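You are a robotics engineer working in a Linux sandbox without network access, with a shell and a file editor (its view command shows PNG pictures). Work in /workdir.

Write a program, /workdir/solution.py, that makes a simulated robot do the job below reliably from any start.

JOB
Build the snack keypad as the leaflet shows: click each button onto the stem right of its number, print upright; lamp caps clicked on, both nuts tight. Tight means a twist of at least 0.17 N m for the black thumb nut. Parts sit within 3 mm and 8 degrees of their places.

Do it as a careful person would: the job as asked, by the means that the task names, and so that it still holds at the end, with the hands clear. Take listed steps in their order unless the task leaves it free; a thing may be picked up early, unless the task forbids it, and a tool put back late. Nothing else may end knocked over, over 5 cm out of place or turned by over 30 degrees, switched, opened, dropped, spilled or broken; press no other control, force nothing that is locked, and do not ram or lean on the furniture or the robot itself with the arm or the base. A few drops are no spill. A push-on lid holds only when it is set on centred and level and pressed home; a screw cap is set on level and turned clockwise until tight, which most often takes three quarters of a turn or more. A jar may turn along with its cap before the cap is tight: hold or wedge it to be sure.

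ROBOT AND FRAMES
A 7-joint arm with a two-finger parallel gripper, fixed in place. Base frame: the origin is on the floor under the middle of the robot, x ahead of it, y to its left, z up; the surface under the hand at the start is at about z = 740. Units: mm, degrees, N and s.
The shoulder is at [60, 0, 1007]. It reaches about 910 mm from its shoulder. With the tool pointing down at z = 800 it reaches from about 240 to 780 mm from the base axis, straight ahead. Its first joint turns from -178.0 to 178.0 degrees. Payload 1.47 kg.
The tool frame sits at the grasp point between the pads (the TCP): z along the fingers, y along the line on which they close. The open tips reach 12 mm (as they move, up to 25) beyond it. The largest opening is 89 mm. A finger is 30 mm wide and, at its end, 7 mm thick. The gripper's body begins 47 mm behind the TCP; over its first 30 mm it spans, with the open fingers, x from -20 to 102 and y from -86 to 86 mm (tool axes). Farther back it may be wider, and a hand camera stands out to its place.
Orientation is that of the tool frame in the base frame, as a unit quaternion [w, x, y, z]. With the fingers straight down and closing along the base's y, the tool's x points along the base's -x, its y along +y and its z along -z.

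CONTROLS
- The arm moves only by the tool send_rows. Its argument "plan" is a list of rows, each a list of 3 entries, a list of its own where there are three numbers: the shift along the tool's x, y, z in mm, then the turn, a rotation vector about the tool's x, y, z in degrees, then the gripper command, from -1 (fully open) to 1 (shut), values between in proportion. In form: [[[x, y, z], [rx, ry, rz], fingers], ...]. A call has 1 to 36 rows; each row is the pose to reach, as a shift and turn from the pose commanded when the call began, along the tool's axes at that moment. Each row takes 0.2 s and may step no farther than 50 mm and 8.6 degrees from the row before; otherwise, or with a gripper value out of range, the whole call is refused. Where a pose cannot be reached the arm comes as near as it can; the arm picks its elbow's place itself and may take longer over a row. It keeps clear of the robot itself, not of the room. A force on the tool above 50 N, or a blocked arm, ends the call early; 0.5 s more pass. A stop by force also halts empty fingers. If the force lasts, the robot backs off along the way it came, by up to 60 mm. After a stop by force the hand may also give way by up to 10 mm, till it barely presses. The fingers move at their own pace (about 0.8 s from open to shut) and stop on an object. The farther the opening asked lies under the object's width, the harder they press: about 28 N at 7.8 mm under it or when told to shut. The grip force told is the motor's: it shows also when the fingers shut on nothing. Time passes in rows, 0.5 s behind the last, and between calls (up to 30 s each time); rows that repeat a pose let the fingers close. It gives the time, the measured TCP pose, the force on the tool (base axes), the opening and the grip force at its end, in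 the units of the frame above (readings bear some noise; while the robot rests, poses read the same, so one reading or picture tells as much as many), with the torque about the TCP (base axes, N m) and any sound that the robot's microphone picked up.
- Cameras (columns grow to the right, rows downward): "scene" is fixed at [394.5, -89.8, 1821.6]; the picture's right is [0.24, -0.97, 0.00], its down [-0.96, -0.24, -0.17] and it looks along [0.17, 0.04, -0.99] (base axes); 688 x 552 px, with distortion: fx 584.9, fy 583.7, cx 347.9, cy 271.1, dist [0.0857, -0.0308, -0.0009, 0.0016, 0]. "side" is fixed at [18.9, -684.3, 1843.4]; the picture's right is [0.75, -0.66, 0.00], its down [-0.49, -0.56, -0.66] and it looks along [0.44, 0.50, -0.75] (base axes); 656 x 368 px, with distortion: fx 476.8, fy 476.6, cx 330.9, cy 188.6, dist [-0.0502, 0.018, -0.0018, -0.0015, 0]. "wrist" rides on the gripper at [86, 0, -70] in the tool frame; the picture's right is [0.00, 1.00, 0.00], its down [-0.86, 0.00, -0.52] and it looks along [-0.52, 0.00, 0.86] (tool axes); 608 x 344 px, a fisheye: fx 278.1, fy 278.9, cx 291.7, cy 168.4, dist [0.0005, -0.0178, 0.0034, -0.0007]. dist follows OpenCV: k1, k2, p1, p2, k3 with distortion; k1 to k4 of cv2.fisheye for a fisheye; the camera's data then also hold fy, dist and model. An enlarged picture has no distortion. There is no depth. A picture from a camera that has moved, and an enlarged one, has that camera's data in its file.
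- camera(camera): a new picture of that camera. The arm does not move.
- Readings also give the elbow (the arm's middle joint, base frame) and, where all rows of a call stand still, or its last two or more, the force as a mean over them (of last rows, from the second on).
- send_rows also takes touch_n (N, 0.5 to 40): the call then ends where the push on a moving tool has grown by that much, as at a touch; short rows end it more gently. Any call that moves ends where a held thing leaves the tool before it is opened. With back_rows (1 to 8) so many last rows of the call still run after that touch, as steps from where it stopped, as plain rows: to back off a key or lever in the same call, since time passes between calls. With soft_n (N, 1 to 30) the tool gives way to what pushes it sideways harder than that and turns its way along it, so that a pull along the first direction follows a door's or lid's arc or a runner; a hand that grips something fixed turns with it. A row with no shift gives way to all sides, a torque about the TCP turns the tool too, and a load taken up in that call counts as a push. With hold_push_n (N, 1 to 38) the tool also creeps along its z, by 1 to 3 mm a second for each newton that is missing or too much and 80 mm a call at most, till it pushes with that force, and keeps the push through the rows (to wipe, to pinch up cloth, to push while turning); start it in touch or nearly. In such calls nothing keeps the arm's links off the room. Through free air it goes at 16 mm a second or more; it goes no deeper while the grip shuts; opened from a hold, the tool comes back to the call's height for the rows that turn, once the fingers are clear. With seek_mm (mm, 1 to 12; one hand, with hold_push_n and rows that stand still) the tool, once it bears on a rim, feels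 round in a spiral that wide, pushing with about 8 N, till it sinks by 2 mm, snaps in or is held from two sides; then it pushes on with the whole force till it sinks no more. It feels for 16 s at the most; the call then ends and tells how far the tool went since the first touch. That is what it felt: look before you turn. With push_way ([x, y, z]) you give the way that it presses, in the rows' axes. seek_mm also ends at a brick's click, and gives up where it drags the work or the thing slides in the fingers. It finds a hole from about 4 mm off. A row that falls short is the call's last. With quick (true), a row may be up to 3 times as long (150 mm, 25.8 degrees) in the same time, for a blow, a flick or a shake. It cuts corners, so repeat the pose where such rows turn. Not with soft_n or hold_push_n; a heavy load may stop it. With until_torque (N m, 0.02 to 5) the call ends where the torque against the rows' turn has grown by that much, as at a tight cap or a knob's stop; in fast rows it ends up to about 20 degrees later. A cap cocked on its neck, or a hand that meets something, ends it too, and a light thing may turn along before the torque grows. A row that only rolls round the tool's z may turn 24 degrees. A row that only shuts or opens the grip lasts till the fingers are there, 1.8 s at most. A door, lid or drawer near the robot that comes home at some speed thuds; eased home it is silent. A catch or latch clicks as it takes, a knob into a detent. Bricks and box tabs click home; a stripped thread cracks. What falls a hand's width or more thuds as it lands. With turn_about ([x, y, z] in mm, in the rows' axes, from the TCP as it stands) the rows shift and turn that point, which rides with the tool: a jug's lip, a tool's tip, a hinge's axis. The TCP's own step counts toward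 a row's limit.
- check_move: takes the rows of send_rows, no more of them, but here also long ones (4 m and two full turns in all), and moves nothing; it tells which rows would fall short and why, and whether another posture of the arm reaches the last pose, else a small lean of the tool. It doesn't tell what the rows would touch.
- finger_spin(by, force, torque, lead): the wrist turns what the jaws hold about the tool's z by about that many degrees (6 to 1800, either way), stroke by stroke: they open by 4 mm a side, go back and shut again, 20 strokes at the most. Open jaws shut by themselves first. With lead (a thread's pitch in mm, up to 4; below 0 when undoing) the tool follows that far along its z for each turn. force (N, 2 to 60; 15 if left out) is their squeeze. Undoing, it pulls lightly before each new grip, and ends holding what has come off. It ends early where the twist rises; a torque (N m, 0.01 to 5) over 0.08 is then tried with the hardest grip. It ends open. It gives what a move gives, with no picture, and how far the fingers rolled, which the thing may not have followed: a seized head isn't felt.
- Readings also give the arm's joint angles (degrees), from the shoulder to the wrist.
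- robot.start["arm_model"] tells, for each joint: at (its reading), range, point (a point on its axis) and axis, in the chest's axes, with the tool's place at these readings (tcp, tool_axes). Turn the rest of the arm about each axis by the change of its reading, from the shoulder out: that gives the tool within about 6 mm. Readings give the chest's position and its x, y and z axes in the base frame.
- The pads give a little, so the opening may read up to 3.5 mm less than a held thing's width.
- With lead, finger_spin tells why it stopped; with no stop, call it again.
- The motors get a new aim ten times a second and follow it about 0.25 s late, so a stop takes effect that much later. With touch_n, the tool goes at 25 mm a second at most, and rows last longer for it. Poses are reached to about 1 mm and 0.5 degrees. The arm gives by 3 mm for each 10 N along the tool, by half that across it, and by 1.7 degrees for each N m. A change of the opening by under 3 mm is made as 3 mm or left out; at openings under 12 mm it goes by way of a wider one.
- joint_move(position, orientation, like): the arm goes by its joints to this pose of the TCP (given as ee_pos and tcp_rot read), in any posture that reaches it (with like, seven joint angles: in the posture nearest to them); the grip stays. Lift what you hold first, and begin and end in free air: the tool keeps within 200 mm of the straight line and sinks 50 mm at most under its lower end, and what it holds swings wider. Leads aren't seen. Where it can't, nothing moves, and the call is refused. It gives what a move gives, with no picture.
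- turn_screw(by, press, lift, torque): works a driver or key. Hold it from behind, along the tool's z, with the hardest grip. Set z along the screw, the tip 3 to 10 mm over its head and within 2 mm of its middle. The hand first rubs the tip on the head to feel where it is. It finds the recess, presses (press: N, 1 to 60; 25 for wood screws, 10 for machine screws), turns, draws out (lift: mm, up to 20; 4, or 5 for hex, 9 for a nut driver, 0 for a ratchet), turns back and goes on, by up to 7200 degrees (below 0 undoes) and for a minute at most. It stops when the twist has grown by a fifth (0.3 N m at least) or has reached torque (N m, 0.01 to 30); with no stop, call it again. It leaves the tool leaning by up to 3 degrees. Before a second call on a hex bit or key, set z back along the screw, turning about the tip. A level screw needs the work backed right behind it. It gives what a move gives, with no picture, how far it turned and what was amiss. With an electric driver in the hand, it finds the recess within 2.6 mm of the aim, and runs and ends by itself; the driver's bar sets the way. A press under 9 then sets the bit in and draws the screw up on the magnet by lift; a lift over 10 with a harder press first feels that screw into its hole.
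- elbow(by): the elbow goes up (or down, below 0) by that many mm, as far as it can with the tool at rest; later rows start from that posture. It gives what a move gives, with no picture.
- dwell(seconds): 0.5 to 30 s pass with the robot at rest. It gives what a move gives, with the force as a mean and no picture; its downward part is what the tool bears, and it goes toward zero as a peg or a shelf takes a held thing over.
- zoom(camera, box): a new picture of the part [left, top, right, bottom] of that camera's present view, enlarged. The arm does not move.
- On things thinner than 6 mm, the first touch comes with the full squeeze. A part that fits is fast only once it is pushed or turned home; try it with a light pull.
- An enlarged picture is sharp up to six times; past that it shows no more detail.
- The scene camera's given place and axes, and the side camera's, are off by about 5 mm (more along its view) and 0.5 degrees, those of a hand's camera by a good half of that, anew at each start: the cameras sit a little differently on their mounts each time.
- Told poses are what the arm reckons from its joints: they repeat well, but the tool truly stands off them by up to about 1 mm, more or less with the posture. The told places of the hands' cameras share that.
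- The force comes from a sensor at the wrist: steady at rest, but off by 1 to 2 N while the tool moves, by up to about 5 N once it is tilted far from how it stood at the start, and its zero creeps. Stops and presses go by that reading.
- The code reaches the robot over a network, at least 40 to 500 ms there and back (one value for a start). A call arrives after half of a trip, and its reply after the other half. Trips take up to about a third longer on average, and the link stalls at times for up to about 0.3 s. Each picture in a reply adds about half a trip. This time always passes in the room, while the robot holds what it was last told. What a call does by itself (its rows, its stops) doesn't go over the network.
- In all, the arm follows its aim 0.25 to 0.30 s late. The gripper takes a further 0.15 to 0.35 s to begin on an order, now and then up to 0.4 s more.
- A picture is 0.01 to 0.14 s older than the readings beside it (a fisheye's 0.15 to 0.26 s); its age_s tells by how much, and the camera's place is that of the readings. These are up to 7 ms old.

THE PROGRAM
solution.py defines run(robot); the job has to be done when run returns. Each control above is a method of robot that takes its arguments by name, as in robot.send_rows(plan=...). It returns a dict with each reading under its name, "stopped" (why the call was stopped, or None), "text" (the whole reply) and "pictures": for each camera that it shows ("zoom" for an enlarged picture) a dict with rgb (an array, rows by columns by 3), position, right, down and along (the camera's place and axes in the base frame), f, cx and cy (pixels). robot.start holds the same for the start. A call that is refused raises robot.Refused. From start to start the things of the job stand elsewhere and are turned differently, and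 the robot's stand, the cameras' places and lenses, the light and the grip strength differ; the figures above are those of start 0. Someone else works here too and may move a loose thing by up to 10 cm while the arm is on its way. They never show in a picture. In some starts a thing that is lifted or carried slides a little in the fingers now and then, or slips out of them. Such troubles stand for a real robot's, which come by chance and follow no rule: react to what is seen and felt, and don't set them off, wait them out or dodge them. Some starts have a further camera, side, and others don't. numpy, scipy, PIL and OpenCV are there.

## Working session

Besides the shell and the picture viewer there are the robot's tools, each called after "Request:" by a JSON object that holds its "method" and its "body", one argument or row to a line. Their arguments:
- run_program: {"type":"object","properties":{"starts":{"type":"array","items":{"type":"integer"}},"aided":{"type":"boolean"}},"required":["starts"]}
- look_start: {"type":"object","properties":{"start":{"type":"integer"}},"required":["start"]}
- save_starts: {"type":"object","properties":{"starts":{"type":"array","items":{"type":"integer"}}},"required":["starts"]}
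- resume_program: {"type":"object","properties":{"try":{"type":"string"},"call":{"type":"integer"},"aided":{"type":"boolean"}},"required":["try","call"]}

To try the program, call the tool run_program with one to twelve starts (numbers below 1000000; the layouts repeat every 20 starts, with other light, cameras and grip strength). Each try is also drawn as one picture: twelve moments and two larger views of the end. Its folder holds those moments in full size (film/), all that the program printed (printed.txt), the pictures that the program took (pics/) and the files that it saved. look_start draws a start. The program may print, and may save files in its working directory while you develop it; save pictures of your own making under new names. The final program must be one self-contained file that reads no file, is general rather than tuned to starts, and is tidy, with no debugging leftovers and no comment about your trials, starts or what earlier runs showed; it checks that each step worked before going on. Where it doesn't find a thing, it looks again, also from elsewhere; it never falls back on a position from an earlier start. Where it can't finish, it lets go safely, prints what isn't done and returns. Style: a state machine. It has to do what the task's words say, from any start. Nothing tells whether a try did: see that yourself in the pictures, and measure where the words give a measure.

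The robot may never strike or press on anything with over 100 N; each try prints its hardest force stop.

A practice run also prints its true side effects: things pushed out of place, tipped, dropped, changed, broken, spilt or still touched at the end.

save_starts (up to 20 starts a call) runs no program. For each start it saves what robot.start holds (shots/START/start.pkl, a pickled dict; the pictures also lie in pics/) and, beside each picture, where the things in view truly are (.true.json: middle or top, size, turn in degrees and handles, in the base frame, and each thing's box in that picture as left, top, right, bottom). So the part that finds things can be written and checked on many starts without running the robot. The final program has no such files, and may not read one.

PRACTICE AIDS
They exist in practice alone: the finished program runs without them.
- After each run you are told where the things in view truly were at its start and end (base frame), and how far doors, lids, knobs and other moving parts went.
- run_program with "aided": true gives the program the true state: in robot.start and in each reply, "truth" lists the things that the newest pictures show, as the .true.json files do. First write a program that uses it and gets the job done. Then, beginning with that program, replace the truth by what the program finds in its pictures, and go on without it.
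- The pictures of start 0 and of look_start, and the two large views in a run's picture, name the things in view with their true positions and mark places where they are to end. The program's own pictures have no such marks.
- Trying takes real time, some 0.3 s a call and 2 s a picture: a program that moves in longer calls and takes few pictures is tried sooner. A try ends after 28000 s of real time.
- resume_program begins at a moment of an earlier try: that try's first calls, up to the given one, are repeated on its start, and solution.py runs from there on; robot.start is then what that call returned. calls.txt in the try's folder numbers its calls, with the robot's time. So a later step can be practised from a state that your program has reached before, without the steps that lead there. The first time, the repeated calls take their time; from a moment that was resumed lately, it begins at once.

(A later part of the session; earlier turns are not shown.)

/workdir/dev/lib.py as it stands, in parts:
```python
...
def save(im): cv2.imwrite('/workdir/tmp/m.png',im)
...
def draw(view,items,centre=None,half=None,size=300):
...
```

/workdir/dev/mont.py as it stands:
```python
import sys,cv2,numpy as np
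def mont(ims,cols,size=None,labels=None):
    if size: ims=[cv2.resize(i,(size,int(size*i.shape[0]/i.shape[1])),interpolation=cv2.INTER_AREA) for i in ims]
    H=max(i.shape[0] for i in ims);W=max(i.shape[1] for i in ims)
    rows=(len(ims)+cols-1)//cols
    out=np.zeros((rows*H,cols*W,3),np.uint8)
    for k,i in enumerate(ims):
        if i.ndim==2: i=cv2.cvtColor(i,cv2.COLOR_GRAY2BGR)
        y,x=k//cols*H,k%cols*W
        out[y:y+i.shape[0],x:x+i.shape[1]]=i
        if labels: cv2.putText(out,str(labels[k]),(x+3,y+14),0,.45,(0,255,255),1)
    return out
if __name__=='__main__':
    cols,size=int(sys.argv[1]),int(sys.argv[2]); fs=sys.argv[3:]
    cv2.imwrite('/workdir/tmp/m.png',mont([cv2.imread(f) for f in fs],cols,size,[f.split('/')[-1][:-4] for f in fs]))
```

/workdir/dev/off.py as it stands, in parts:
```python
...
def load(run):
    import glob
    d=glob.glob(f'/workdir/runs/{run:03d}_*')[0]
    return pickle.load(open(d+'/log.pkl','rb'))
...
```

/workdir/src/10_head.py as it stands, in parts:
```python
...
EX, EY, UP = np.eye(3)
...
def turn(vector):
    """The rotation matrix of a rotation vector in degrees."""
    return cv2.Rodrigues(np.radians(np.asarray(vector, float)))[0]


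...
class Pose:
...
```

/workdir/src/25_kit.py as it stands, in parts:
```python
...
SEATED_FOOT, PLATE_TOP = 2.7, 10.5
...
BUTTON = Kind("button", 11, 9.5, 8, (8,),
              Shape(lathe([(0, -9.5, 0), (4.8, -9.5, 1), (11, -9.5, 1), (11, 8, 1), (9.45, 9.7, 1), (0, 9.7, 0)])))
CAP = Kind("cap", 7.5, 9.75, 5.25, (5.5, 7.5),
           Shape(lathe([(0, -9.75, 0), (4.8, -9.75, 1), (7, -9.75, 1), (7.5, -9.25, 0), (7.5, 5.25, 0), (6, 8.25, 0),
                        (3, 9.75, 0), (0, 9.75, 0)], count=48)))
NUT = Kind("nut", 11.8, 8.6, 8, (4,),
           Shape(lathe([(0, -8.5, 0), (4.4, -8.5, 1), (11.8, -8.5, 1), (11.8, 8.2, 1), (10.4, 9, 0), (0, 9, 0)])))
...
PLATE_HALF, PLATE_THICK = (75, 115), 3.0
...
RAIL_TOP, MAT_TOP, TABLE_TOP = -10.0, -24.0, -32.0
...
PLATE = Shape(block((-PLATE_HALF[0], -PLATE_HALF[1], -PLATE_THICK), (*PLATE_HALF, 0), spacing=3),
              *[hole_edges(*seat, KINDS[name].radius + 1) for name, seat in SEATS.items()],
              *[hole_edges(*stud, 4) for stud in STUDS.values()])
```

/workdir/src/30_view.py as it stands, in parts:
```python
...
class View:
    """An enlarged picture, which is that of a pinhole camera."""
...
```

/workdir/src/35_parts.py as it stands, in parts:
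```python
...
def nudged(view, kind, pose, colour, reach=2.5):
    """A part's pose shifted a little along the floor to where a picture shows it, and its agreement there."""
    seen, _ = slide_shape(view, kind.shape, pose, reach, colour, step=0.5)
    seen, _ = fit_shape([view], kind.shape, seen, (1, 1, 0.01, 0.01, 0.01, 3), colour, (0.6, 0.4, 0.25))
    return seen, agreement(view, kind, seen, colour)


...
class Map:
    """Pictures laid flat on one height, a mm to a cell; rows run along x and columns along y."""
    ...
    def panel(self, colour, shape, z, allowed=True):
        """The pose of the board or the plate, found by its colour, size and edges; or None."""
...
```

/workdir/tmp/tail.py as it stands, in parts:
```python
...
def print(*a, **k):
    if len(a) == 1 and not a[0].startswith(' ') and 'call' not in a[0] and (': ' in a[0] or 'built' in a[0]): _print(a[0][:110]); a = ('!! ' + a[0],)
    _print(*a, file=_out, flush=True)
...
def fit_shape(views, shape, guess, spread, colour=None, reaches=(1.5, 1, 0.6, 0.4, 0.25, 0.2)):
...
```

```bash
cd /workdir; cat dev/show.sh; grep -n "!!" runs/027_start257/dbg.txt; awk '/^align \[\[.5.\]\]/{f=1} f{print; n++} n>45{exit}' runs/027_start257/dbg.txt | cut -c1-220
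```

```text
#!/bin/bash
# show.sh run-glob [regex]
for d in /workdir/runs/$1; do echo "=== $(basename $d)"; grep -E "${2:-.}" $d/dbg.txt | sed 's/stopped in row [0-9]*: the force on the tool changed by as much.*pos/TOUCH/; s/\[\[//; s/\]\]//' | cut -c1-${3:-220}; done
223:!! 5: it is not seen on its seat
226:!! 5: the wrist camera cannot be brought over the place
375:!! 10: it is not seen on its seat
463:!! plate: DROP at [65. 78. 91.]
505:!! plate: it is nowhere to be seen
align [['5']] call 395 t=682
   hold OK [ 0.17 -0.15 -0.  ] tip 0.5 m 0.75 dyaw -1.6
   post [ 0.01 -0.1  -0.  ] m 0.70
   release [645.1 -62.2 808.8] lean179.8 yaw-10 ax96 offset [0.44 0.85 0.16]
click [['5']] call 399 t=688
     400 send_rows {'touch_n': 4} [644.6, -62.7, 824.3] F [0.1, 0.0, 0.7] T [0.01, 0.02, 0.0] w 21.7   
     401 send_rows {'touch_n': 4} [644.8, -62.8, 821.5] F [-0.1, 0.3, 0.7] T [-0.03, -0.02, 0.0] w 21.7   
     402 send_rows {'touch_n': 4} [644.3, -63.9, 817.6] F [0.0, -0.1, 0.5] T [0.03, 0.0, 0.0] w 21.7   
     403 send_rows {'touch_n': 2} [644.6, -63.1, 813.1] F [-0.8, -0.2, 1.7] T [0.03, 0.09, 0.01] w 21.7 stopped in row 5: the force on the tool changed by as much as was asked; the commanded pos  
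     404 send_rows {'hold_push_n': 4, 'soft_n': 1} [644.4, -62.9, 809.5] F [-1.1, 0.0, 4.5] T [0.01, 0.03, 0.0] w 21.7   
     405 send_rows {'hold_push_n': 14, 'soft_n': 1.75} [644.1, -62.9, 808.4] F [-1.7, 0.1, 13.1] T [-0.07, 0.03, -0.01] w 21.7  snap 
     406 send_rows {'hold_push_n': 2, 'soft_n': 1} [644.1, -62.9, 808.4] F [1.7, 0.4, 3.8] T [0.01, 0.0, -0.01] w 21.7   
     407 send_rows {} [643.0, -63.1, 806.5] F [-0.3, -0.4, 0.6] T [0.08, -0.04, 0.0] w 26.2   
     408 send_rows {} [642.9, -63.1, 851.7] F [-0.4, 0.1, 0.7] T [0.0, -0.05, 0.0] w 26.2   
verify [['5']] call 408 t=706
   fit verify button [ 0.02  0.26 -0.37] [0.09 0.35 0.  ] score 0.61 agree 0.85
   REPORT [0.   0.18 0.13] 5 yaw 2.0
step_done [['5']] call 409 t=706
plan [['6']] call 409 t=706
   move white fits [ 564.6 -368.3  781.6] lean180.0 yaw164 ax136 -> [ 644.8 -100.2  808.3] lean180.0 yaw144 ax175 cpu 0.2
pick [['6']] call 409 t=706
   seen [0.16 0.21 0.  ] m 0.88
   held [-0.1 -0.  24.2] lean179.9 yaw144 ax-98 w 21.7 q [-33.  38.  -4.  86.   3.  56. 158.]
align [['6']] call 418 t=724
   hold OK [ 0.03  0.07 -0.  ] tip 0.6 m 0.72 dyaw 0.5
   post [ 0.22  0.02 -0.  ] m 0.69
   release [ 644.9 -100.2  808.7] lean179.9 yaw144 ax-119 offset [0.19 0.78 0.82]
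click [['6']] call 422 t=734
     423 send_rows {'touch_n': 4} [643.9, -100.2, 824.3] F [-0.1, 0.0, 0.8] T [0.01, -0.01, 0.0] w 21.7   
     424 send_rows {'touch_n': 4} [644.9, -101.9, 820.7] F [-0.3, 0.0, 0.5] T [0.02, -0.04, 0.01] w 21.7   
     425 send_rows {'touch_n': 4} [644.5, -100.2, 817.3] F [-0.5, -0.4, 0.6] T [0.07, -0.08, 0.0] w 21.7   
     426 send_rows {'touch_n': 2} [644.8, -100.7, 812.0] F [0.0, -0.1, 0.4] T [0.03, 0.01, 0.0] w 21.7 stopped in row 5: the force on the tool changed by as much as was asked; the commanded pos  
     427 send_rows {'hold_push_n': 4, 'soft_n': 1} [644.9, -100.9, 809.2] F [-0.2, -0.6, 3.6] T [0.04, -0.05, 0.01] w 21.7   
     428 send_rows {'hold_push_n': 14, 'soft_n': 1.75} [644.8, -101.0, 807.9] F [-2.4, 0.0, 13.0] T [0.05, 0.04, 0.03] w 21.7  snap 
     429 send_rows {'hold_push_n': 2, 'soft_n': 1} [644.9, -101.1, 808.0] F [-0.7, 0.2, 4.8] T [0.09, -0.13, 0.01] w 21.7   
     430 send_rows {} [644.9, -101.2, 807.9] F [-0.2, -0.3, 0.4] T [0.06, -0.03, 0.0] w 26.2   
     431 send_rows {} [644.0, -100.9, 850.3] F [-0.1, 0.1, 0.6] T [0.0, -0.02, 0.0] w 27.0   
verify [['6']] call 431 t=753
   fit verify button [-0.09  0.04 -0.4 ] [-0.29 -0.46 -0.  ] score 0.73 agree 0.98
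   REPORT [-0.09  0.04  0.1 ] 6 yaw 0.5
step_done [['6']] call 432 t=753
plan [['7']] call 432 t=753
   move white fits [ 627.1 -395.6  781.6] lean180.0 yaw-45 ax125 -> [ 645.  -138.2  808.3] lean180.0 yaw-36 ax175 cpu 0.2
pick [['7']] call 432 t=753
   seen [-0.4   0.07  0.  ] m 0.92
   held [-0.5 -0.  23.7] lean180.0 yaw-36 ax9 w 21.7 q [-34.  55.  -2.  58.   1.  67.   9.]
```

```bash
cd /workdir && awk '/^align \[\[.8.\]\]/{f=1} f{print; n++} n>60{exit}' runs/027_start263/dbg.txt | cut -c1-220
```

```text
align [['8']] call 604 t=1138
   hold OK [-0.23  0.39 -0.  ] tip 0.5 m 0.75 dyaw -1.0
   post [ 0.15 -0.07 -0.  ] m 0.65
   release [ 595.4 -227.   808.8] lean179.9 yaw-35 ax-9 offset [0.74 0.39 0.02]
click [['8']] call 607 t=1142
     608 send_rows {'touch_n': 4} [594.3, -227.1, 824.5] F [0.1, -0.2, -0.4] T [0.07, 0.04, 0.0] w 21.6   
     609 send_rows {'touch_n': 4} [594.5, -228.1, 821.9] F [-0.1, -0.1, -0.3] T [0.05, 0.01, -0.02] w 21.6   
     610 send_rows {'touch_n': 4} [595.0, -227.1, 817.9] F [0.2, -0.2, -0.3] T [0.07, 0.05, -0.01] w 21.6   
     611 send_rows {'touch_n': 2} [595.2, -227.0, 816.1] F [0.3, -0.1, -0.2] T [0.06, 0.11, 0.0] w 21.6 stopped in row 3: the force on the tool changed by as much as was asked; the commanded pos  
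     612 send_rows {'hold_push_n': 4, 'soft_n': 1} [593.8, -227.0, 812.9] F [0.6, 0.0, -0.3] T [0.04, 0.12, 0.0] w 21.6   
     613 send_rows {'hold_push_n': 4, 'soft_n': 2} [594.2, -227.1, 812.1] F [0.2, -0.2, 2.6] T [0.05, 0.0, 0.0] w 21.6   
     614 send_rows {'hold_push_n': 4, 'soft_n': 2} [594.1, -227.3, 812.1] F [0.0, -0.2, 3.2] T [0.05, -0.02, -0.01] w 21.6   
!! 8: it did not go down to its seat
recover [['8']] call 614 t=1161
     615 send_rows {'touch_n': 6.0, 'soft_n': 3} [593.5, -226.9, 814.4] F [0.1, -0.2, -0.1] T [0.05, 0.04, 0.0] w 21.6 stopped in row 3: the force on the tool changed by as much as was asked; the commanded pos  
verify [['8']] call 617 t=1167
   fit verify button [ 0.12  0.33 -0.13] [0.16 0.28 0.  ] score 0.64 agree 0.92
   REPORT [-0.27 -0.22  2.37] 8 yaw -2.0
step_done [['8']] call 618 t=1167
examine [['9']] call 618 t=1167
   locate yellow button 12 [ 631.1 -325.   758.3] lean0.0 yaw61 ax0 [1.08 0.86]
examine [['9']] call 626 t=1180
   locate yellow button 11 [ 579.4 -399.1  758.3] lean0.0 yaw14 ax9 [1.06 0.89]
examine [['9']] call 633 t=1194
   locate yellow button 10 [ 631.6 -451.1  758.3] lean0.0 yaw-3 ax45 [1.06 0.89]
examine [['9']] call 640 t=1208
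   locate yellow button 9 [ 427.6 -269.1  750.3] lean0.0 yaw-106 ax73 [1.07 1.  ]
plan [['9']] call 647 t=1220
   move yellow fits [ 427.6 -269.1  774.1] lean180.0 yaw-106 ax-107 -> [ 559.4 -112.8  808.8] lean180.0 yaw-0 ax31 cpu 0.3
pick [['9']] call 647 t=1220
   seen [ 0.29  0.36 -0.  ] m 1.01
   held [-0.2  0.  23.8] lean179.9 yaw-0 ax127 w 22.1 q [-34.  11.  -2. 131.   1.  38.  69.]
align [['9']] call 655 t=1236
   hold OK [-0.38 -0.03 -0.  ] tip 0.6 m 0.86 dyaw -1.0
   post [-0.11  0.07  0.  ] m 0.69
   release [ 559.9 -112.6  808.8] lean179.9 yaw1 ax-126 offset [1.06 0.65 0.17]
click [['9']] call 658 t=1240
     659 send_rows {'touch_n': 4} [558.4, -113.1, 824.8] F [-0.1, -0.2, 0.1] T [0.06, 0.02, 0.01] w 22.1   
     660 send_rows {'touch_n': 4} [559.5, -113.2, 820.7] F [0.0, -0.2, -0.1] T [0.06, 0.01, 0.0] w 22.1   
     661 send_rows {'touch_n': 4} [558.5, -113.1, 817.8] F [0.1, -0.2, -0.2] T [0.07, 0.04, 0.0] w 22.1   
     662 send_rows {'touch_n': 2} [558.8, -113.1, 809.2] F [-0.5, -0.2, 0.1] T [0.09, 0.02, 0.0] w 22.1 stopped in row 6: the force on the tool changed by as much as was asked; the commanded pos  
     663 send_rows {'hold_push_n': 14, 'soft_n': 1.75} [558.2, -112.9, 808.0] F [-2.8, 1.0, 14.2] T [0.13, 0.09, 0.04] w 22.1  snap 
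     664 send_rows {'hold_push_n': 2, 'soft_n': 1} [558.2, -112.9, 808.0] F [-0.8, 0.3, 4.9] T [0.1, 0.11, 0.02] w 22.1   
     665 send_rows {} [558.3, -112.9, 808.0] F [0.2, -0.2, 0.0] T [0.06, 0.04, 0.0] w 26.9   
     666 send_rows {} [556.9, -112.9, 849.7] F [-0.3, -0.2, -0.4] T [0.07, -0.02, -0.02] w 26.9   
verify [['9']] call 666 t=1257
   fit verify button [ 0.1 -0.   0.9] [-0.21  0.3  -0.  ] score 0.80 agree 1.05
   REPORT [0.09 0.08 0.4 ] 9 yaw -0.0
step_done [['9']] call 667 t=1257
plan [['10']] call 667 t=1257
   move yellow restage [ 634.9 -454.4  781. ] lean166.0 yaw-45 ax-45 -> [ 531.5 -351.5  781. ] lean166.0 yaw-37 ax-37 cpu 1.6
pick [['10']] call 667 t=1257
   seen [-0.2   0.31 -0.  ] m 0.92
   held [-10.5  -0.   21.1] lean165.9 yaw-43 ax0 w 22.1 q [-36.  52.  -2.  68.   0.  46.   7.]
set_down [['10']] call 675 t=1276
     680 send_rows {'touch_n': 1.5} [530.7, -352.9, 780.4] F [-0.5, 0.1, 0.3] T [0.03, -0.04, 0.0] w 22.1 stopped in row 6: the force on the tool changed by as much as was asked; the commanded pos  
examine [['10']] call 682 t=1290
   locate yellow button 10 [ 527.9 -349.5  758.3] lean0.0 yaw4 ax23 [1.06 0.95]
plan [['10']] call 689 t=1298
   move yellow fits [ 527.9 -349.5  782.1] lean180.0 yaw-32 ax-157 -> [ 559.3 -150.7  808.8] lean180.0 yaw-36 ax31 cpu 0.2
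pick [['10']] call 689 t=1298
```

```bash
cd /workdir && sed -n 205,236p runs/027_start257/dbg.txt | cut -c1-200; echo; sed -n 356,385p runs/027_start257/dbg.txt | cut -c1-200; echo; sed -n 455,510p runs/027_start257/dbg.txt | cut -c1-200
```

```text
   fit verify button [-0.01  0.15 -0.26] [0.22 0.32 0.  ] score 0.75 agree 0.98
   REPORT [-0.1   0.02  0.24] 4 yaw 0.0
step_done [['4']] call 316 t=550
examine [['5']] call 316 t=550
   locate white button 6 [ 564.6 -368.3  757.8] lean0.0 yaw20 ax-44 [0.94 0.88]
examine [['5']] call 323 t=561
   locate white button 7 [ 627.1 -395.6  757.8] lean0.0 yaw-9 ax-55 [0.94 0.87]
examine [['5']] call 330 t=574
   locate white button 8 [ 629.2 -448.9  757.8] lean0.0 yaw-18 ax-61 [0.92 0.84]
examine [['5']] call 337 t=587
   locate white button 5 [ 446.5 -361.3  749.8] lean0.0 yaw69 ax-21 [0.94 0.93]
plan [['5']] call 344 t=599
   move white fits [ 446.5 -361.3  773.6] lean180.0 yaw57 ax159 -> [644.8 -62.1 808.3] lean180.0 yaw-12 ax175 cpu 0.3
pick [['5']] call 344 t=599
   seen [ 0.14 -0.13 -0.  ] m 0.90
     352 send_rows {'touch_n': 6.0, 'soft_n': 3} [446.0, -362.9, 816.8] F [-0.1, -0.1, 0.6] T [0.03, -0.02, 0.0] w 0.0 stopped in row 11: the held thing left the tool; the commanded pose is now the me
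verify [['5']] call 354 t=619
   fit verify button [0. 0. 0.] [0. 0. 0.] score 0.00 agree -0.06
!! 5: it is not seen on its seat
recover [['5']] call 355 t=619
examine [['5']] call 357 t=624
!! 5: the wrist camera cannot be brought over the place
recover [['5']] call 357 t=624
refind_board [['5']] call 359 t=628
   fit refind_board mat [0.19 0.04 0.  ] [ 0.   -0.    0.04] score 0.86 None
examine [['5']] call 368 t=640
search [['5']] call 371 t=644
   parts [('yellow', 445, -229), ('yellow', 685, -292), ('yellow', 630, -349), ('yellow', 680, -399), ('black', 801, -200), ('black', 465, 265), ('white', 627, -396), ('white', 629, -449), ('white', 5
examine [['5']] call 377 t=649
examine [['5']] call 380 t=656
   locate white button 5 [ 447.  -361.8  749.8] lean0.0 yaw69 ax-18 [0.94 0.92]
plan [['5']] call 387 t=666

     540 send_rows {'touch_n': 4} [607.3, -62.8, 821.3] F [-0.5, -0.3, 0.4] T [0.04, -0.08, 0.0] w 22.0   
     541 send_rows {'touch_n': 4} [608.6, -63.0, 817.6] F [-0.3, -0.4, 0.3] T [0.07, -0.05, 0.0] w 22.0   
     542 send_rows {'touch_n': 2} [608.0, -62.6, 812.8] F [-1.1, -0.2, 0.0] T [0.05, -0.1, 0.0] w 22.0 stopped in row 4: the force on the tool changed by as much as was asked; the commanded pos  
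     543 send_rows {'hold_push_n': 4, 'soft_n': 1} [608.2, -62.8, 809.4] F [-2.3, 0.2, 4.5] T [0.01, -0.03, 0.0] w 22.0   
     544 send_rows {'hold_push_n': 14, 'soft_n': 1.75} [607.5, -63.0, 808.4] F [-2.1, -0.1, 13.9] T [0.06, -0.03, 0.02] w 22.0  snap 
     545 send_rows {'hold_push_n': 2, 'soft_n': 1} [607.5, -63.0, 808.4] F [-1.8, 0.1, 4.6] T [0.03, -0.04, 0.0] w 22.0   
     546 send_rows {} [607.5, -63.0, 808.4] F [-0.5, 0.1, 0.5] T [0.0, -0.07, -0.01] w 27.0   
     547 send_rows {} [606.8, -63.2, 851.4] F [-0.3, -0.4, 0.2] T [0.06, -0.05, -0.01] w 27.0   
verify [['9']] call 547 t=961
   fit verify button [-0.09 -0.09  0.15] [-0.06  0.36 -0.  ] score 0.76 agree 1.03
   REPORT [-0.09 -0.09  0.65] 9 yaw 0.5
step_done [['9']] call 548 t=961
plan [['10']] call 548 t=961
   move yellow restage [ 685.2 -402.7  780.5] lean166.0 yaw-30 ax-30 -> [ 577.8 -302.5  780.5] lean166.0 yaw-30 ax-30 cpu 1.7
pick [['10']] call 548 t=961
   seen [-0.21  0.09 -0.  ] m 0.88
     556 send_rows {'touch_n': 6.0, 'soft_n': 3} [683.9, -404.0, 800.9] F [-0.4, -0.2, 0.9] T [0.04, -0.05, 0.01] w 0.0 stopped in row 7: the held thing left the tool; the commanded pose is now the me
verify [['10']] call 558 t=982
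   fit verify button [-0.25 -0.11 -0.65] [-0.02  0.17 -0.  ] score 0.11 agree 0.06
!! 10: it is not seen on its seat
recover [['10']] call 559 t=982
search [['10']] call 561 t=987
   parts [('yellow', 684, -291), ('yellow', 629, -349), ('black', 801, -200), ('black', 465, 265), ('yellow', 664, -391)] plate [706.1 164.4 765.3] lean0.0 yaw-0 ax15 clutter [[705.0, 457.0, 810.0, 62
examine [['10']] call 567 t=990
   locate yellow button 10 [ 665.2 -391.8  757.8] lean0.0 yaw-9 ax-21 [1.05 0.87]
plan [['10']] call 574 t=1005
   move yellow restage [ 669.2 -394.1  780.5] lean166.0 yaw-30 ax-30 -> [ 577.8 -302.5  780.5] lean166.0 yaw-30 ax-30 cpu 1.5
pick [['10']] call 574 t=1005
   seen [-0.22 -0.02 -0.  ] m 0.90
   held [-10.6   0.   21. ] lean166.1 yaw-22 ax-0 w 22.0 q [-34.  50.   1.  71.   0.  45.  -3.]

verify [['12']] call 661 t=1162
   fit verify button [-0.15 -0.2   0.55] [0.2  0.29 0.  ] score 0.80 agree 1.05
   REPORT [-0.2  -0.27  0.55] 12 yaw -0.5
step_done [['12']] call 662 t=1162
find_plate [['plate']] call 662 t=1162
   plate find_plate [706.1 166.3 766.6] lean0.2 yaw-0 ax-146 m 0.89 [ 44.63 285.56 -16.25]
lift_plate [['plate']] call 668 t=1171
   plate lift_plate [705.8 166.  766.3] lean0.3 yaw-0 ax-162 m 0.85 [ 44.34 285.32 -16.52]
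!! plate: DROP at [65. 78. 91.]
recover [['plate']] call 680 t=1194
search [['plate']] call 682 t=1198
   parts [('black', 801, -200), ('black', 465, 265), ('white', 321, 370)] plate [687.5 -33.6 765.3] lean0.0 yaw8 ax95 clutter [[714.0, 456.0, 810.0, 61.0, 134.0, 5.0, 2.0], [668.0, -673.0, 810.0, 53.0
find_plate [['plate']] call 688 t=1202
   plate find_plate None None None
search [['plate']] call 694 t=1216
   parts [('black', 801, -200), ('black', 465, 265), ('white', 321, 370)] plate [687.5 -33.5 765.3] lean0.0 yaw8 ax95 clutter [[711.0, 456.0, 810.0, 61.0, 136.0, 5.0, 2.0], [668.0, -673.0, 810.0, 53.0
find_plate [['plate']] call 700 t=1221
   plate find_plate None None None
search [['plate']] call 706 t=1234
     734 joint_move REFUSED it found no way there; nothing moved [357.  -1. 924.] [-22. -44.  22. 161.  20.  52. -16.] [ 32.8 -26.3   1.4 158.7  -2.   27.7   5.9]
   parts [('black', 804, -199), ('black', 464, 267)] plate [687.5 -33.5 765.3] lean0.0 yaw8 ax95 clutter [[711.0, 456.0, 810.0, 61.0, 136.0, 5.0, 2.0], [668.0, -673.0, 810.0, 53.0, 103.0, 5.0, -2.0]] 
find_plate [['plate']] call 743 t=1283
   plate find_plate None None None
search [['plate']] call 749 t=1292
   parts [('black', 801, -200), ('black', 465, 265), ('white', 317, 369)] plate [687.5 -33.5 765.3] lean0.0 yaw8 ax96 clutter [[713.0, 456.0, 810.0, 61.0, 135.0, 5.0, 2.0], [668.0, -673.0, 810.0, 53.0
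find_plate [['plate']] call 755 t=1298
   plate find_plate None None None
search [['plate']] call 761 t=1311
   parts [('black', 801, -200), ('black', 465, 265), ('white', 317, 369)] plate [687.5 -33.6 765.3] lean0.0 yaw8 ax95 clutter [[713.0, 457.0, 810.0, 61.0, 135.0, 5.0, 2.0], [668.0, -672.0, 810.0, 53.0
find_plate [['plate']] call 767 t=1317
   plate find_plate None None None
search [['plate']] call 773 t=1329
     801 joint_move REFUSED it found no way there; nothing moved [357.  -1. 924.] [-22. -44.  22. 161.  20.  52. -16.] [ 32.8 -26.2   1.5 158.6  -1.8  27.7   5.7]
   parts [('black', 804, -199), ('black', 464, 267)] plate [687.5 -33.6 765.3] lean0.0 yaw8 ax95 clutter [[713.0, 457.0, 810.0, 61.0, 135.0, 5.0, 2.0], [668.0, -672.0, 810.0, 53.0, 103.0, 5.0, -2.0]] 
find_plate [['plate']] call 810 t=1381
   plate find_plate None None None
search [['plate']] call 816 t=1390
   parts [('black', 801, -200), ('black', 465, 265), ('white', 318, 369)] plate [687.5 -33.5 765.3] lean0.0 yaw8 ax97 clutter [[711.0, 456.0, 810.0, 61.0, 137.0, 5.0, 2.0], [666.0, -673.0, 810.0, 53.0
find_plate [['plate']] call 822 t=1396
   plate find_plate None None None
search [['plate']] call 828 t=1407
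   parts [('black', 801, -200), ('black', 465, 265), ('white', 318, 369)] plate [687.5 -33.6 765.3] lean0.0 yaw8 ax95 clutter [[716.0, 456.0, 810.0, 61.0, 131.0, 5.0, 2.0], [668.0, -673.0, 810.0, 53.0
find_plate [['plate']] call 834 t=1413
   plate find_plate None None None
search [['plate']] call 840 t=1425
     868 joint_move REFUSED it found no way there; nothing moved [357.  -1. 924.] [-22. -44.  22. 161.  20.  52. -16.] [ 33.1 -26.1   1.2 158.8  -2.1  27.3   5.9]
   parts [('black', 804, -199), ('black', 465, 267)] plate [687.5 -33.6 765.3] lean0.0 yaw8 ax95 clutter [[716.0, 456.0, 810.0, 61.0, 131.0, 5.0, 2.0], [668.0, -673.0, 810.0, 53.0, 103.0, 5.0, -2.0]] 
find_plate [['plate']] call 877 t=1476
   plate find_plate None None None
search [['plate']] call 883 t=1486
!! plate: it is nowhere to be seen
   parts [('black', 804, -199), ('black', 465, 267)] plate [687.5 -33.6 765.3] lean0.0 yaw8 ax95 clutter [[716.0, 456.0, 810.0, 61.0, 131.0, 5.0, 2.0], [668.0, -673.0, 810.0, 53.0, 103.0, 5.0, -2.0]] 
give_up [['plate']] call 883 t=1486
Not done: plate, left nut, right nut
```

```bash
cd /workdir/dev && cat > t40.py <<'EOF'
from lib import *
def views(e):
    out=[]
    for v in e['views']:
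        rgb=cv2.imdecode(v['png'],1); w=View(dict(position=v['at'],right=v['rot'][:,0],down=v['rot'][:,1],along=v['rot'][:,2],f=v['f'],cx=v['mid'][0],cy=v['mid'][1],rgb=rgb),v['cast']); out.append(w)
    return out
if __name__=='__main__':
    ims=[]
    for run,step in (('027_start263','8'),('027_start257','5'),('027_start257','10')):
        L=pickle.load(open(f'/workdir/runs/{run}/log.pkl','rb'))
        for e in L:
            if e['step']==step and e['tag'] in ('hold','verify'):
                v=views(e)[0]; p=Pose(*(e['pose'] or e['guess'])); print(run,step,e['tag'])
                ims.append(draw(v,[(BUTTON.shape,p)],size=370))
    while len(ims)%4: ims.append(ims[0]*0)
    save(np.vstack([np.hstack(ims[i:i+4]) for i in range(0,len(ims),4)]))
EOF
python3 t40.py
```

```text
027_start263 8 hold
027_start263 8 verify
027_start257 5 verify
027_start257 5 hold
027_start257 5 verify
027_start257 10 verify
027_start257 10 hold
027_start257 10 verify
```

View /workdir/tmp/m.png

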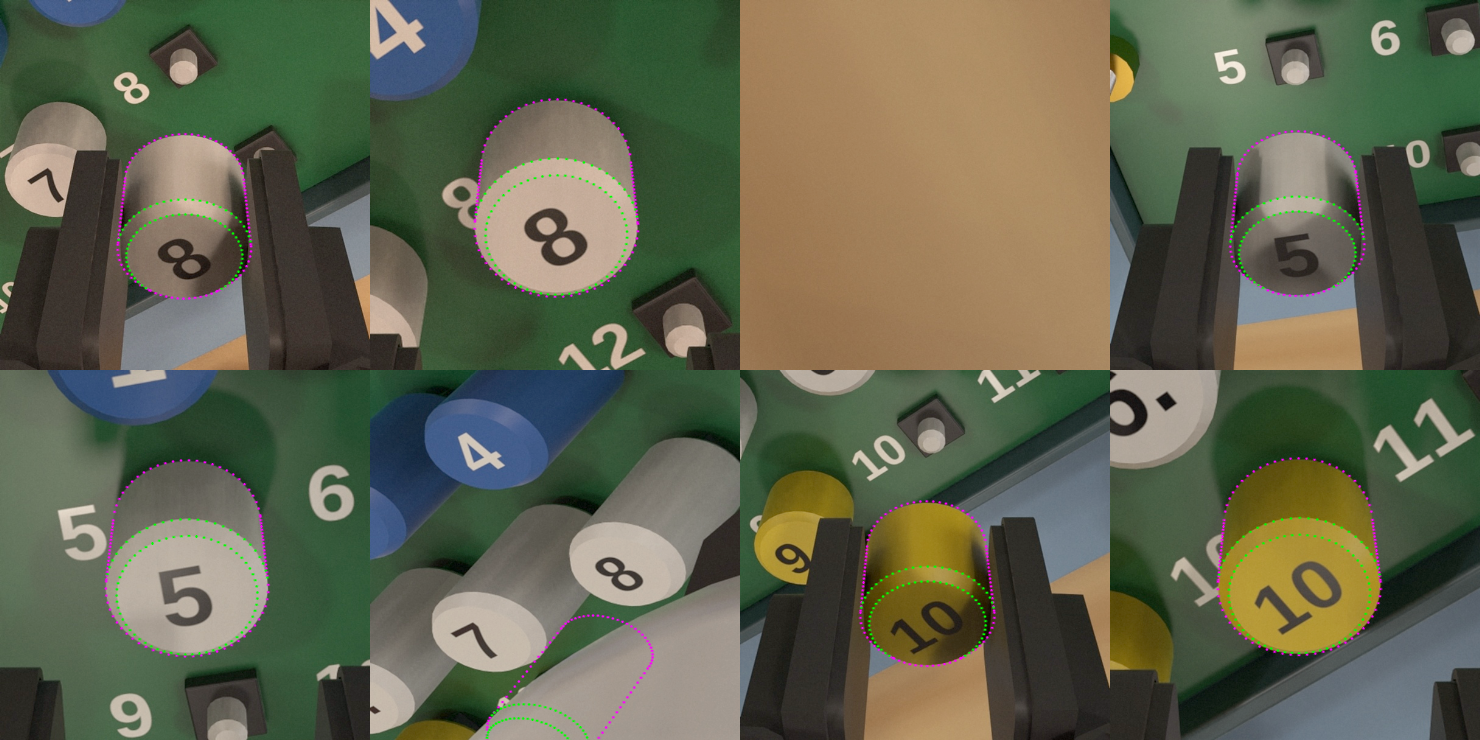

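```bash
cd /workdir && for f in runs/0[2]*_start*/dbg.txt; do if grep -q "left the tool" $f; then echo "== $f"; grep -B7 -E "^ +[0-9]+ .*left the tool" $f | grep -E "move |left the tool|^(align|set_down|pick|click|lay|lift)" | cut -c1-190; fi; done
```

```text
== runs/024_start218/dbg.txt
   move yellow fits [ 658.8 -128.1  781.4] lean180.0 yaw-89 ax-168 -> [557.  -26.9 808.1] lean180.0 yaw36 ax-26 cpu 0.2
pick [['12']] call 516 t=779
align [['12']] call 525 t=793
     526 joint_move {} [632.2, -96.0, 845.9] F [-0.1, 0.3, -0.3] T [-0.05, 0.04, -0.01] w 0.0 the held thing left the tool; the commanded pose is now the measured one  
== runs/025_start227/dbg.txt
   move blue restage [ 634.6 -476.7  779.8] lean166.0 yaw-45 ax-45 -> [ 548.6 -453.5  779.8] lean166.0 yaw-43 ax-43 cpu 1.6
pick [['2']] call 216 t=348
set_down [['2']] call 224 t=366
     225 joint_move {} [554.4, -447.0, 826.7] F [0.1, -0.7, -0.4] T [0.04, -0.02, 0.03] w 0.0 the held thing left the tool; the commanded pose is now the measured one  
== runs/027_start257/dbg.txt
   move white fits [ 446.5 -361.3  773.6] lean180.0 yaw57 ax159 -> [644.8 -62.1 808.3] lean180.0 yaw-12 ax175 cpu 0.3
pick [['5']] call 344 t=599
     352 send_rows {'touch_n': 6.0, 'soft_n': 3} [446.0, -362.9, 816.8] F [-0.1, -0.1, 0.6] T [0.03, -0.02, 0.0] w 0.0 stopped in row 11: the held thing left the tool; the commanded pose is 
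   move yellow restage [ 685.2 -402.7  780.5] lean166.0 yaw-30 ax-30 -> [ 577.8 -302.5  780.5] lean166.0 yaw-30 ax-30 cpu 1.7
pick [['10']] call 548 t=961
     556 send_rows {'touch_n': 6.0, 'soft_n': 3} [683.9, -404.0, 800.9] F [-0.4, -0.2, 0.9] T [0.04, -0.05, 0.01] w 0.0 stopped in row 7: the held thing left the tool; the commanded pose is 
== runs/027_start263/dbg.txt
   move blue restage [ 454.1 -490.2  770.1] lean180.0 yaw-15 ax0 -> [ 427.9 -448.6  770.1] lean180.0 yaw-51 ax0 cpu 0.8
pick [['4']] call 325 t=617
set_down [['4']] call 333 t=634
     334 joint_move {} [432.8, -457.5, 815.5] F [-0.1, -0.5, 0.0] T [0.1, -0.03, 0.0] w 0.0 the held thing left the tool; the commanded pose is now the measured one  
   move black fits [ 443.7 -141.2  770.1] lean180.0 yaw-18 ax-86 -> [603.3 -68.6 812.6] lean180.0 yaw-6 ax31 cpu 0.4
pick [['left nut']] call 901 t=1687
     910 joint_move {} [531.5, -101.2, 862.3] F [-0.5, -0.2, -0.9] T [0.06, -0.06, 0.0] w 0.0 the held thing left the tool; the commanded pose is now the measured one  
```

```bash
cd /workdir && grep -A22 "DROP" runs/027_start266/dbg.txt | cut -c1-330; echo; grep -B8 -A12 "met something" runs/027_start272/dbg.txt | cut -c1-250; grep -A30 "left nut: DROP" runs/027_start272/dbg.txt | cut -c1-220; ls runs/027_start266/ runs/027_start266/film
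```

```text
!! 3: DROP at [ -32. -115.   86.]
recover [['3']] call 287 t=463
search [['3']] call 289 t=467
   parts [('yellow', 630, -199), ('yellow', 685, -142), ('yellow', 752, -232), ('yellow', 576, -132), ('white', 660, -333), ('white', 571, -251), ('white', 628, -246), ('white', 636, -123), ('black', 818, -14), ('black', 529, 427), ('blue', 560, -359), ('blue', 620, -98)] plate [705.1 312.9 765.6] lean0.0 yaw-0 ax61 clutter [[67
examine [['3']] call 295 t=471
   locate blue button 3 [618.7 -97.3 759.6] lean90.0 yaw-15 ax-105 [0.85 0.95 0.31]
search [['3']] call 306 t=488
   parts [('yellow', 630, -199), ('yellow', 685, -142), ('yellow', 752, -232), ('yellow', 576, -132), ('white', 660, -333), ('white', 571, -251), ('white', 628, -246), ('white', 636, -123), ('black', 818, -14), ('black', 529, 427), ('blue', 560, -359), ('blue', 620, -98)] plate [705.1 312.9 765.6] lean0.0 yaw-0 ax61 clutter [[67
examine [['3']] call 312 t=494
   locate blue button 3 [618.8 -97.2 759.6] lean90.0 yaw-15 ax-105 [0.86 0.94 0.3 ]
search [['3']] call 323 t=512
   parts [('yellow', 628, -197), ('yellow', 686, -143), ('yellow', 752, -231), ('yellow', 569, -131), ('white', 660, -332), ('white', 568, -252), ('white', 628, -249), ('white', 637, -123), ('black', 819, -13), ('black', 528, 429), ('blue', 560, -359), ('blue', 681, 68), ('blue', 620, -97)] plate [705.1 312.9 765.6] lean0.0 yaw-
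examine [['3']] call 359 t=555
   locate blue button None [677.6  76.4 783.6] lean90.0 yaw76 ax166 [0.2  0.15 0.13]
examine [['3']] call 369 t=567
   locate blue button 3 [618.9 -97.3 759.6] lean90.0 yaw-15 ax-105 [0.87 0.94 0.3 ]
search [['3']] call 380 t=585
   parts [('yellow', 630, -199), ('yellow', 685, -142), ('yellow', 752, -232), ('yellow', 576, -132), ('white', 660, -333), ('white', 571, -251), ('white', 628, -246), ('white', 636, -123), ('black', 818, -14), ('black', 529, 427), ('blue', 560, -359), ('blue', 620, -98)] plate [705.1 312.9 765.6] lean0.0 yaw-0 ax61 clutter [[67
examine [['3']] call 386 t=591
   locate blue button 3 [618.9 -97.2 759.6] lean90.0 yaw-15 ax-105 [0.86 0.93 0.3 ]
search [['3']] call 397 t=608
   parts [('yellow', 630, -199), ('yellow', 685, -142), ('yellow', 752, -232), ('yellow', 576, -132), ('white', 660, -333), ('white', 571, -251), ('white', 628, -246), ('white', 636, -123), ('black', 818, -14), ('black', 529, 427), ('blue', 560, -359), ('blue', 620, -98)] plate [705.1 312.9 765.6] lean0.0 yaw-0 ax61 clutter [[67
examine [['3']] call 403 t=613

verify [['12']] call 573 t=973
   fit verify button [0.17 0.04 1.02] [-0.31  0.19  0.  ] score 0.76 agree 1.03
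   REPORT [0.07 0.18 0.52] 12 yaw 1.0
step_done [['12']] call 574 t=973
find_plate [['plate']] call 574 t=973
   plate find_plate [656.1 214.6 766.8] lean0.2 yaw-0 ax-165 m 0.89 [ 44.77 285.62 -16.24]
lift_plate [['plate']] call 580 t=981
   plate lift_plate [655.9 214.6 767.3] lean0.2 yaw-0 ax-8 m 0.77 [ 44.56 285.67 -15.72]
!! plate: the fingers met something on the way down
recover [['plate']] call 586 t=993
find_plate [['plate']] call 588 t=997
   plate find_plate [656.3 214.4 767.1] lean0.2 yaw-0 ax-167 m 0.90 [ 44.92 285.45 -15.96]
lift_plate [['plate']] call 594 t=1004
   plate lift_plate [655.9 214.3 767.1] lean0.3 yaw-0 ax3 m 0.74 [ 44.56 285.35 -15.89]
!! plate: DROP at [ 71. 116.  91.]
recover [['plate']] call 606 t=1027
search [['plate']] call 608 t=1031
   parts [('black', 728, -222), ('black', 454, 283)] plate [647.6  60.5 765.5] lean0.0 yaw6 ax30 clutter [[640.0, -608.0, 811.0, 34.0, 84.0, 5.0, 1.0]] {'wrist': array([-0.01,  0.  ]), 'scene': array([-0.02,  0.  ])}
find_plate [['plate']] call 614 t=1035
   plate find_plate [634.6  57.4 791.7] lean12.3 yaw1 ax58 m 0.82 [ 23.23 128.4    8.7 ]
lift_plate [['plate']] call 620 t=1047
!! left nut: DROP at [ 6. 71. 90.]
recover [['left nut']] call 669 t=1132
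search [['left nut']] call 671 t=1136
   parts [('black', 453, 282), ('black', 583, 21)] plate [611.4 -70.8 784.7] lean0.1 yaw-0 ax144 clutter [[641.0, -608.0, 811.0, 34.0, 85.0, 5.0, 1.0]] {'wrist': array([-0.01,  0.  ]), 'scene': array([-0.02,  0.  ])}
examine [['left nut']] call 677 t=1140
   locate black nut None [583.7  21.5 793.3] lean0.0 yaw0 ax-43 [0.84 0.78]
plan [['left nut']] call 684 t=1153
   move black fits [583.7  21.5 814. ] lean180.0 yaw18 ax137 -> [603.3  30.  812.3] lean180.0 yaw6 ax-39 cpu 0.2
pick [['left nut']] call 684 t=1153
   seen [-0.38 -0.21  0.  ] m 0.85
   held [-0.3  0.  21.3] lean179.7 yaw18 ax-54 w 23.7 q [  0.  17.   2. 114.  -1.  49. -15.]
align [['left nut']] call 692 t=1168
   hold OK [-0.64  0.09  0.  ] tip 1.4 m 0.75 dyaw -0.1
   post [-0.23  0.4   0.  ] m 0.73
   release [604.   30.3 812.9] lean179.7 yaw6 ax61 offset [ 0.8  -0.74  0.09]
screw [['left nut']] call 695 t=1171
     696 send_rows {'touch_n': 4} [602.9, 31.2, 835.4] F [-0.2, 0.6, 1.0] T [-0.11, -0.03, -0.02] w 23.7   
     697 send_rows {'touch_n': 4} [603.9, 31.2, 830.9] F [-0.1, 0.5, 0.6] T [-0.1, -0.03, -0.02] w 23.7   
     698 send_rows {'touch_n': 4} [602.7, 31.1, 828.4] F [0.1, 0.5, 0.9] T [-0.1, 0.01, -0.01] w 23.7   
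     699 send_rows {'touch_n': 2} [602.7, 31.3, 826.3] F [0.5, 0.5, 0.9] T [-0.1, 0.04, -0.02] w 23.7 stopped in row 3: the force on the tool changed by as much as was asked; the commanded pos  
     700 send_rows {'hold_push_n': 4, 'soft_n': 1} [603.2, 31.3, 826.2] F [-0.3, 0.4, 3.4] T [-0.08, 0.06, -0.02] w 23.7   
     701 send_rows {'hold_push_n': 4, 'soft_n': 2} [603.6, 30.8, 826.0] F [-0.7, 0.0, 4.8] T [-0.05, -0.02, -0.02] w 23.7   
     702 send_rows {'hold_push_n': 4, 'soft_n': 2} [603.1, 30.7, 826.0] F [0.2, 0.6, 3.4] T [-0.12, -0.1, -0.01] w 23.7   
!! left nut: it did not go down to its seat
recover [['left nut']] call 702 t=1189
refind_board [['left nut']] call 703 t=1192
   fit refind_board mat [-0.42 -0.21  0.  ] [-0.    0.   -0.09] score 0.76 None
align [['left nut']] call 712 t=1202
   hold OK [-0.18 -0.16  0.  ] tip 1.2 m 0.75 dyaw -0.1
   post [ 0.02 -0.03 -0.  ] m 0.74
   release [604.2  30.4 812.9] lean179.7 yaw6 ax60 offset [ 0.92 -0.71  0.08]
runs/027_start266/:
calls.txt
dbg.txt
film
film.png
log.pkl
pics
printed.txt
solution.py

runs/027_start266/film:
00_0s.png
01_37s.png
02_64s.png
03_103s.png
04_146s.png
05_204s.png
06_253s.png
07_353s.png
08_493s.png
09_641s.png
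10_713s.png
11_810s.png
```

```bash
cd /workdir/dev && sed -n 578,590p ../runs/027_start272/calls.txt | cut -c1-260; cat > t41.py <<'EOF'
from lib import *
from t40 import views
ims=[]
L=pickle.load(open(f'/workdir/runs/027_start272/log.pkl','rb'))
n=0
for e in L:
    if e['step']=='left nut' and e['tag']=='locate' and n<2:
        n+=1
        for v in views(e)[:2]: ims.append(draw(v,[],size=370))
L=pickle.load(open(f'/workdir/runs/027_start268/log.pkl','rb'))
n=0
for e in L:
    if e['step']=='left nut' and e['tag']=='locate' and n<1:
        n+=1
        for v in views(e)[:2]: ims.append(draw(v,[],size=370))
L=pickle.load(open(f'/workdir/runs/027_start257/log.pkl','rb'))
e=[e for e in L if e['tag']=='find_plate'][1]
for v in views(e): ims.append(draw(v,[(PLATE,Pose(*e['guess']))],size=370))
while len(ims)%4: ims.append(ims[0]*0)
save(np.vstack([np.hstack(ims[i:i+4]) for i in range(0,len(ims),4)]))
EOF
python3 t41.py
```

```text
578 979.7 s joint_move
579 980.9 s dwell
580 981.1 s zoom
581 984.3 s send_rows
582 987.4 s joint_move
583 988.6 s dwell
584 988.9 s zoom
585 989.2 s zoom
586 993.0 s send_rows
587 994.8 s send_rows
588 997.1 s send_rows
589 998.6 s joint_move
590 999.9 s dwell
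```

View /workdir/tmp/m.png

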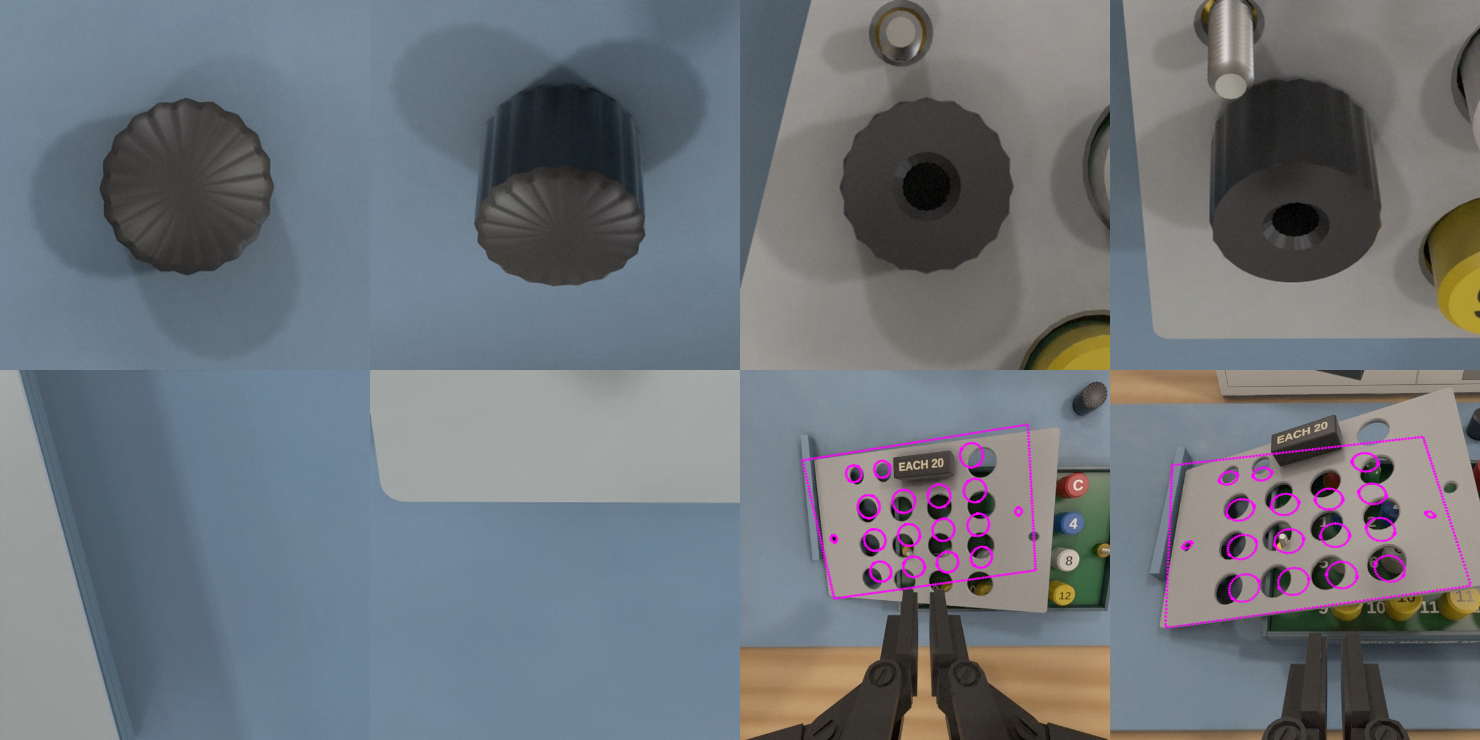

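```bash
cd /workdir/dev && cat > t42.py <<'EOF'
from lib import *
from t40 import views
import collections
rows=[]
for f in sorted(glob.glob('/workdir/runs/02[4-7]_start*/log.pkl')):
    L=pickle.load(open(f,'rb'))
    for e in L:
        if e['tag']=='locate' and e['kind'] in ('nut','cap') and min(e['match'])>.4:
            p=Pose(*e['pose'])
            if 5<p.lean<175: continue
            V=views(e); kind=NUT if e['kind']=='nut' else CAP
            up=Pose(p.at); dn=Pose(p.at,turn(EX*180))
            m=[np.mean([nudged(v,kind,q,e['colour'])[1] for v in V]) for q in (up,dn)]
            rows.append((e['kind'],m[1]-m[0],f.split('/')[-2],p.lean))
for k in ('nut','cap'):
    r=sorted([x for x in rows if x[0]==k],key=lambda x:-x[1])
    print(k,len(r),[(round(x[1],3),x[2][-12:],round(x[3])) for x in r[:10]],np.median([x[1] for x in r]))
EOF
timeout 550 python3 t42.py
```

```text
nut 67 [(np.float64(0.022), '027_start272', 0), (np.float64(0.014), '027_start272', 0), (np.float64(0.013), '027_start272', 0), (np.float64(0.012), '027_start272', 0), (np.float64(0.001), '024_start217', 0), (np.float64(-0.007), '024_start217', 0), (np.float64(-0.013), '024_start215', 0), (np.float64(-0.019), '027_start261', 0), (np.float64(-0.019), '024_start215', 0), (np.float64(-0.019), '027_start261', 0)] -0.04672771830741862
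cap 59 [(np.float64(0.14), '027_start268', 180), (np.float64(-0.058), '024_start215', 0), (np.float64(-0.059), '027_start261', 0), (np.float64(-0.069), '026_start252', 0), (np.float64(-0.071), '027_start263', 0), (np.float64(-0.074), '025_start221', 0), (np.float64(-0.075), '024_start215', 0), (np.float64(-0.078), '025_start230', 0), (np.float64(-0.08), '024_start217', 0), (np.float64(-0.083), '026_start254', 0)] -0.09386103751907426
```

```bash
cd /workdir/dev && cat > t43.py <<'EOF'
from lib import *
from t40 import views
L=pickle.load(open(f'/workdir/runs/027_start257/log.pkl','rb'))
for e in [e for e in L if e['tag']=='find_plate'][1:3]:
    V=views(e); last=Pose(*e['guess'])
    hs=[772+z for z in (MAT_TOP + 5, RAIL_TOP + PLATE_THICK, PLATE_TOP, PLATE_TOP + 13)]
    G=[Map(V[:1], (*last.at[:2], z), 200, 200).panel("white", PLATE, z) for z in hs]
    for g in G:
        if g is None: print(None); continue
        for a in (-14,0,14):
            t=time.time(); p,m=fit_shape(V, PLATE, g@Pose(np.zeros(3),turn(EX*a)), (2, 2, 4, 3, 3, 2), reaches=(3, 2, 1, 0.6, 0.4))
            print(g.at,round(g.yaw),a,p.at,round(p.lean),round(p.yaw),round(m,2),round(time.time()-t,2))
EOF
timeout 550 python3 t43.py
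```

```text
None
None
[676.83 -68.61 782.5 ] 1 -14 [676.11 -68.57 780.92] 14 1 0.26 0.06
[676.83 -68.61 782.5 ] 1 0 [676.87 -68.56 784.42] 1 1 0.31 0.06
[676.83 -68.61 782.5 ] 1 14 [677.16 -67.26 782.59] 14 2 0.28 0.06
[676.74 -68.25 795.5 ] 1 -14 [677.28 -65.71 803.31] 17 1 0.54 0.05
[676.74 -68.25 795.5 ] 1 0 [676.86 -67.96 794.46] 2 2 0.3 0.06
[676.74 -68.25 795.5 ] 1 14 [677.23 -68.28 791.6 ] 14 1 0.27 0.06
None
None
[676.43 -68.4  782.5 ] 1 -14 [675.64 -68.26 781.21] 14 1 0.26 0.07
[676.43 -68.4  782.5 ] 1 0 [676.49 -68.36 785.08] 1 1 0.3 0.06
[676.43 -68.4  782.5 ] 1 14 [676.9  -67.01 782.41] 15 2 0.29 0.06
[676.53 -68.06 795.5 ] 1 -14 [677.26 -65.67 803.42] 17 1 0.53 0.06
[676.53 -68.06 795.5 ] 1 0 [676.51 -67.9  794.98] 2 1 0.3 0.06
[676.53 -68.06 795.5 ] 1 14 [676.91 -68.25 792.52] 13 1 0.28 0.06
```

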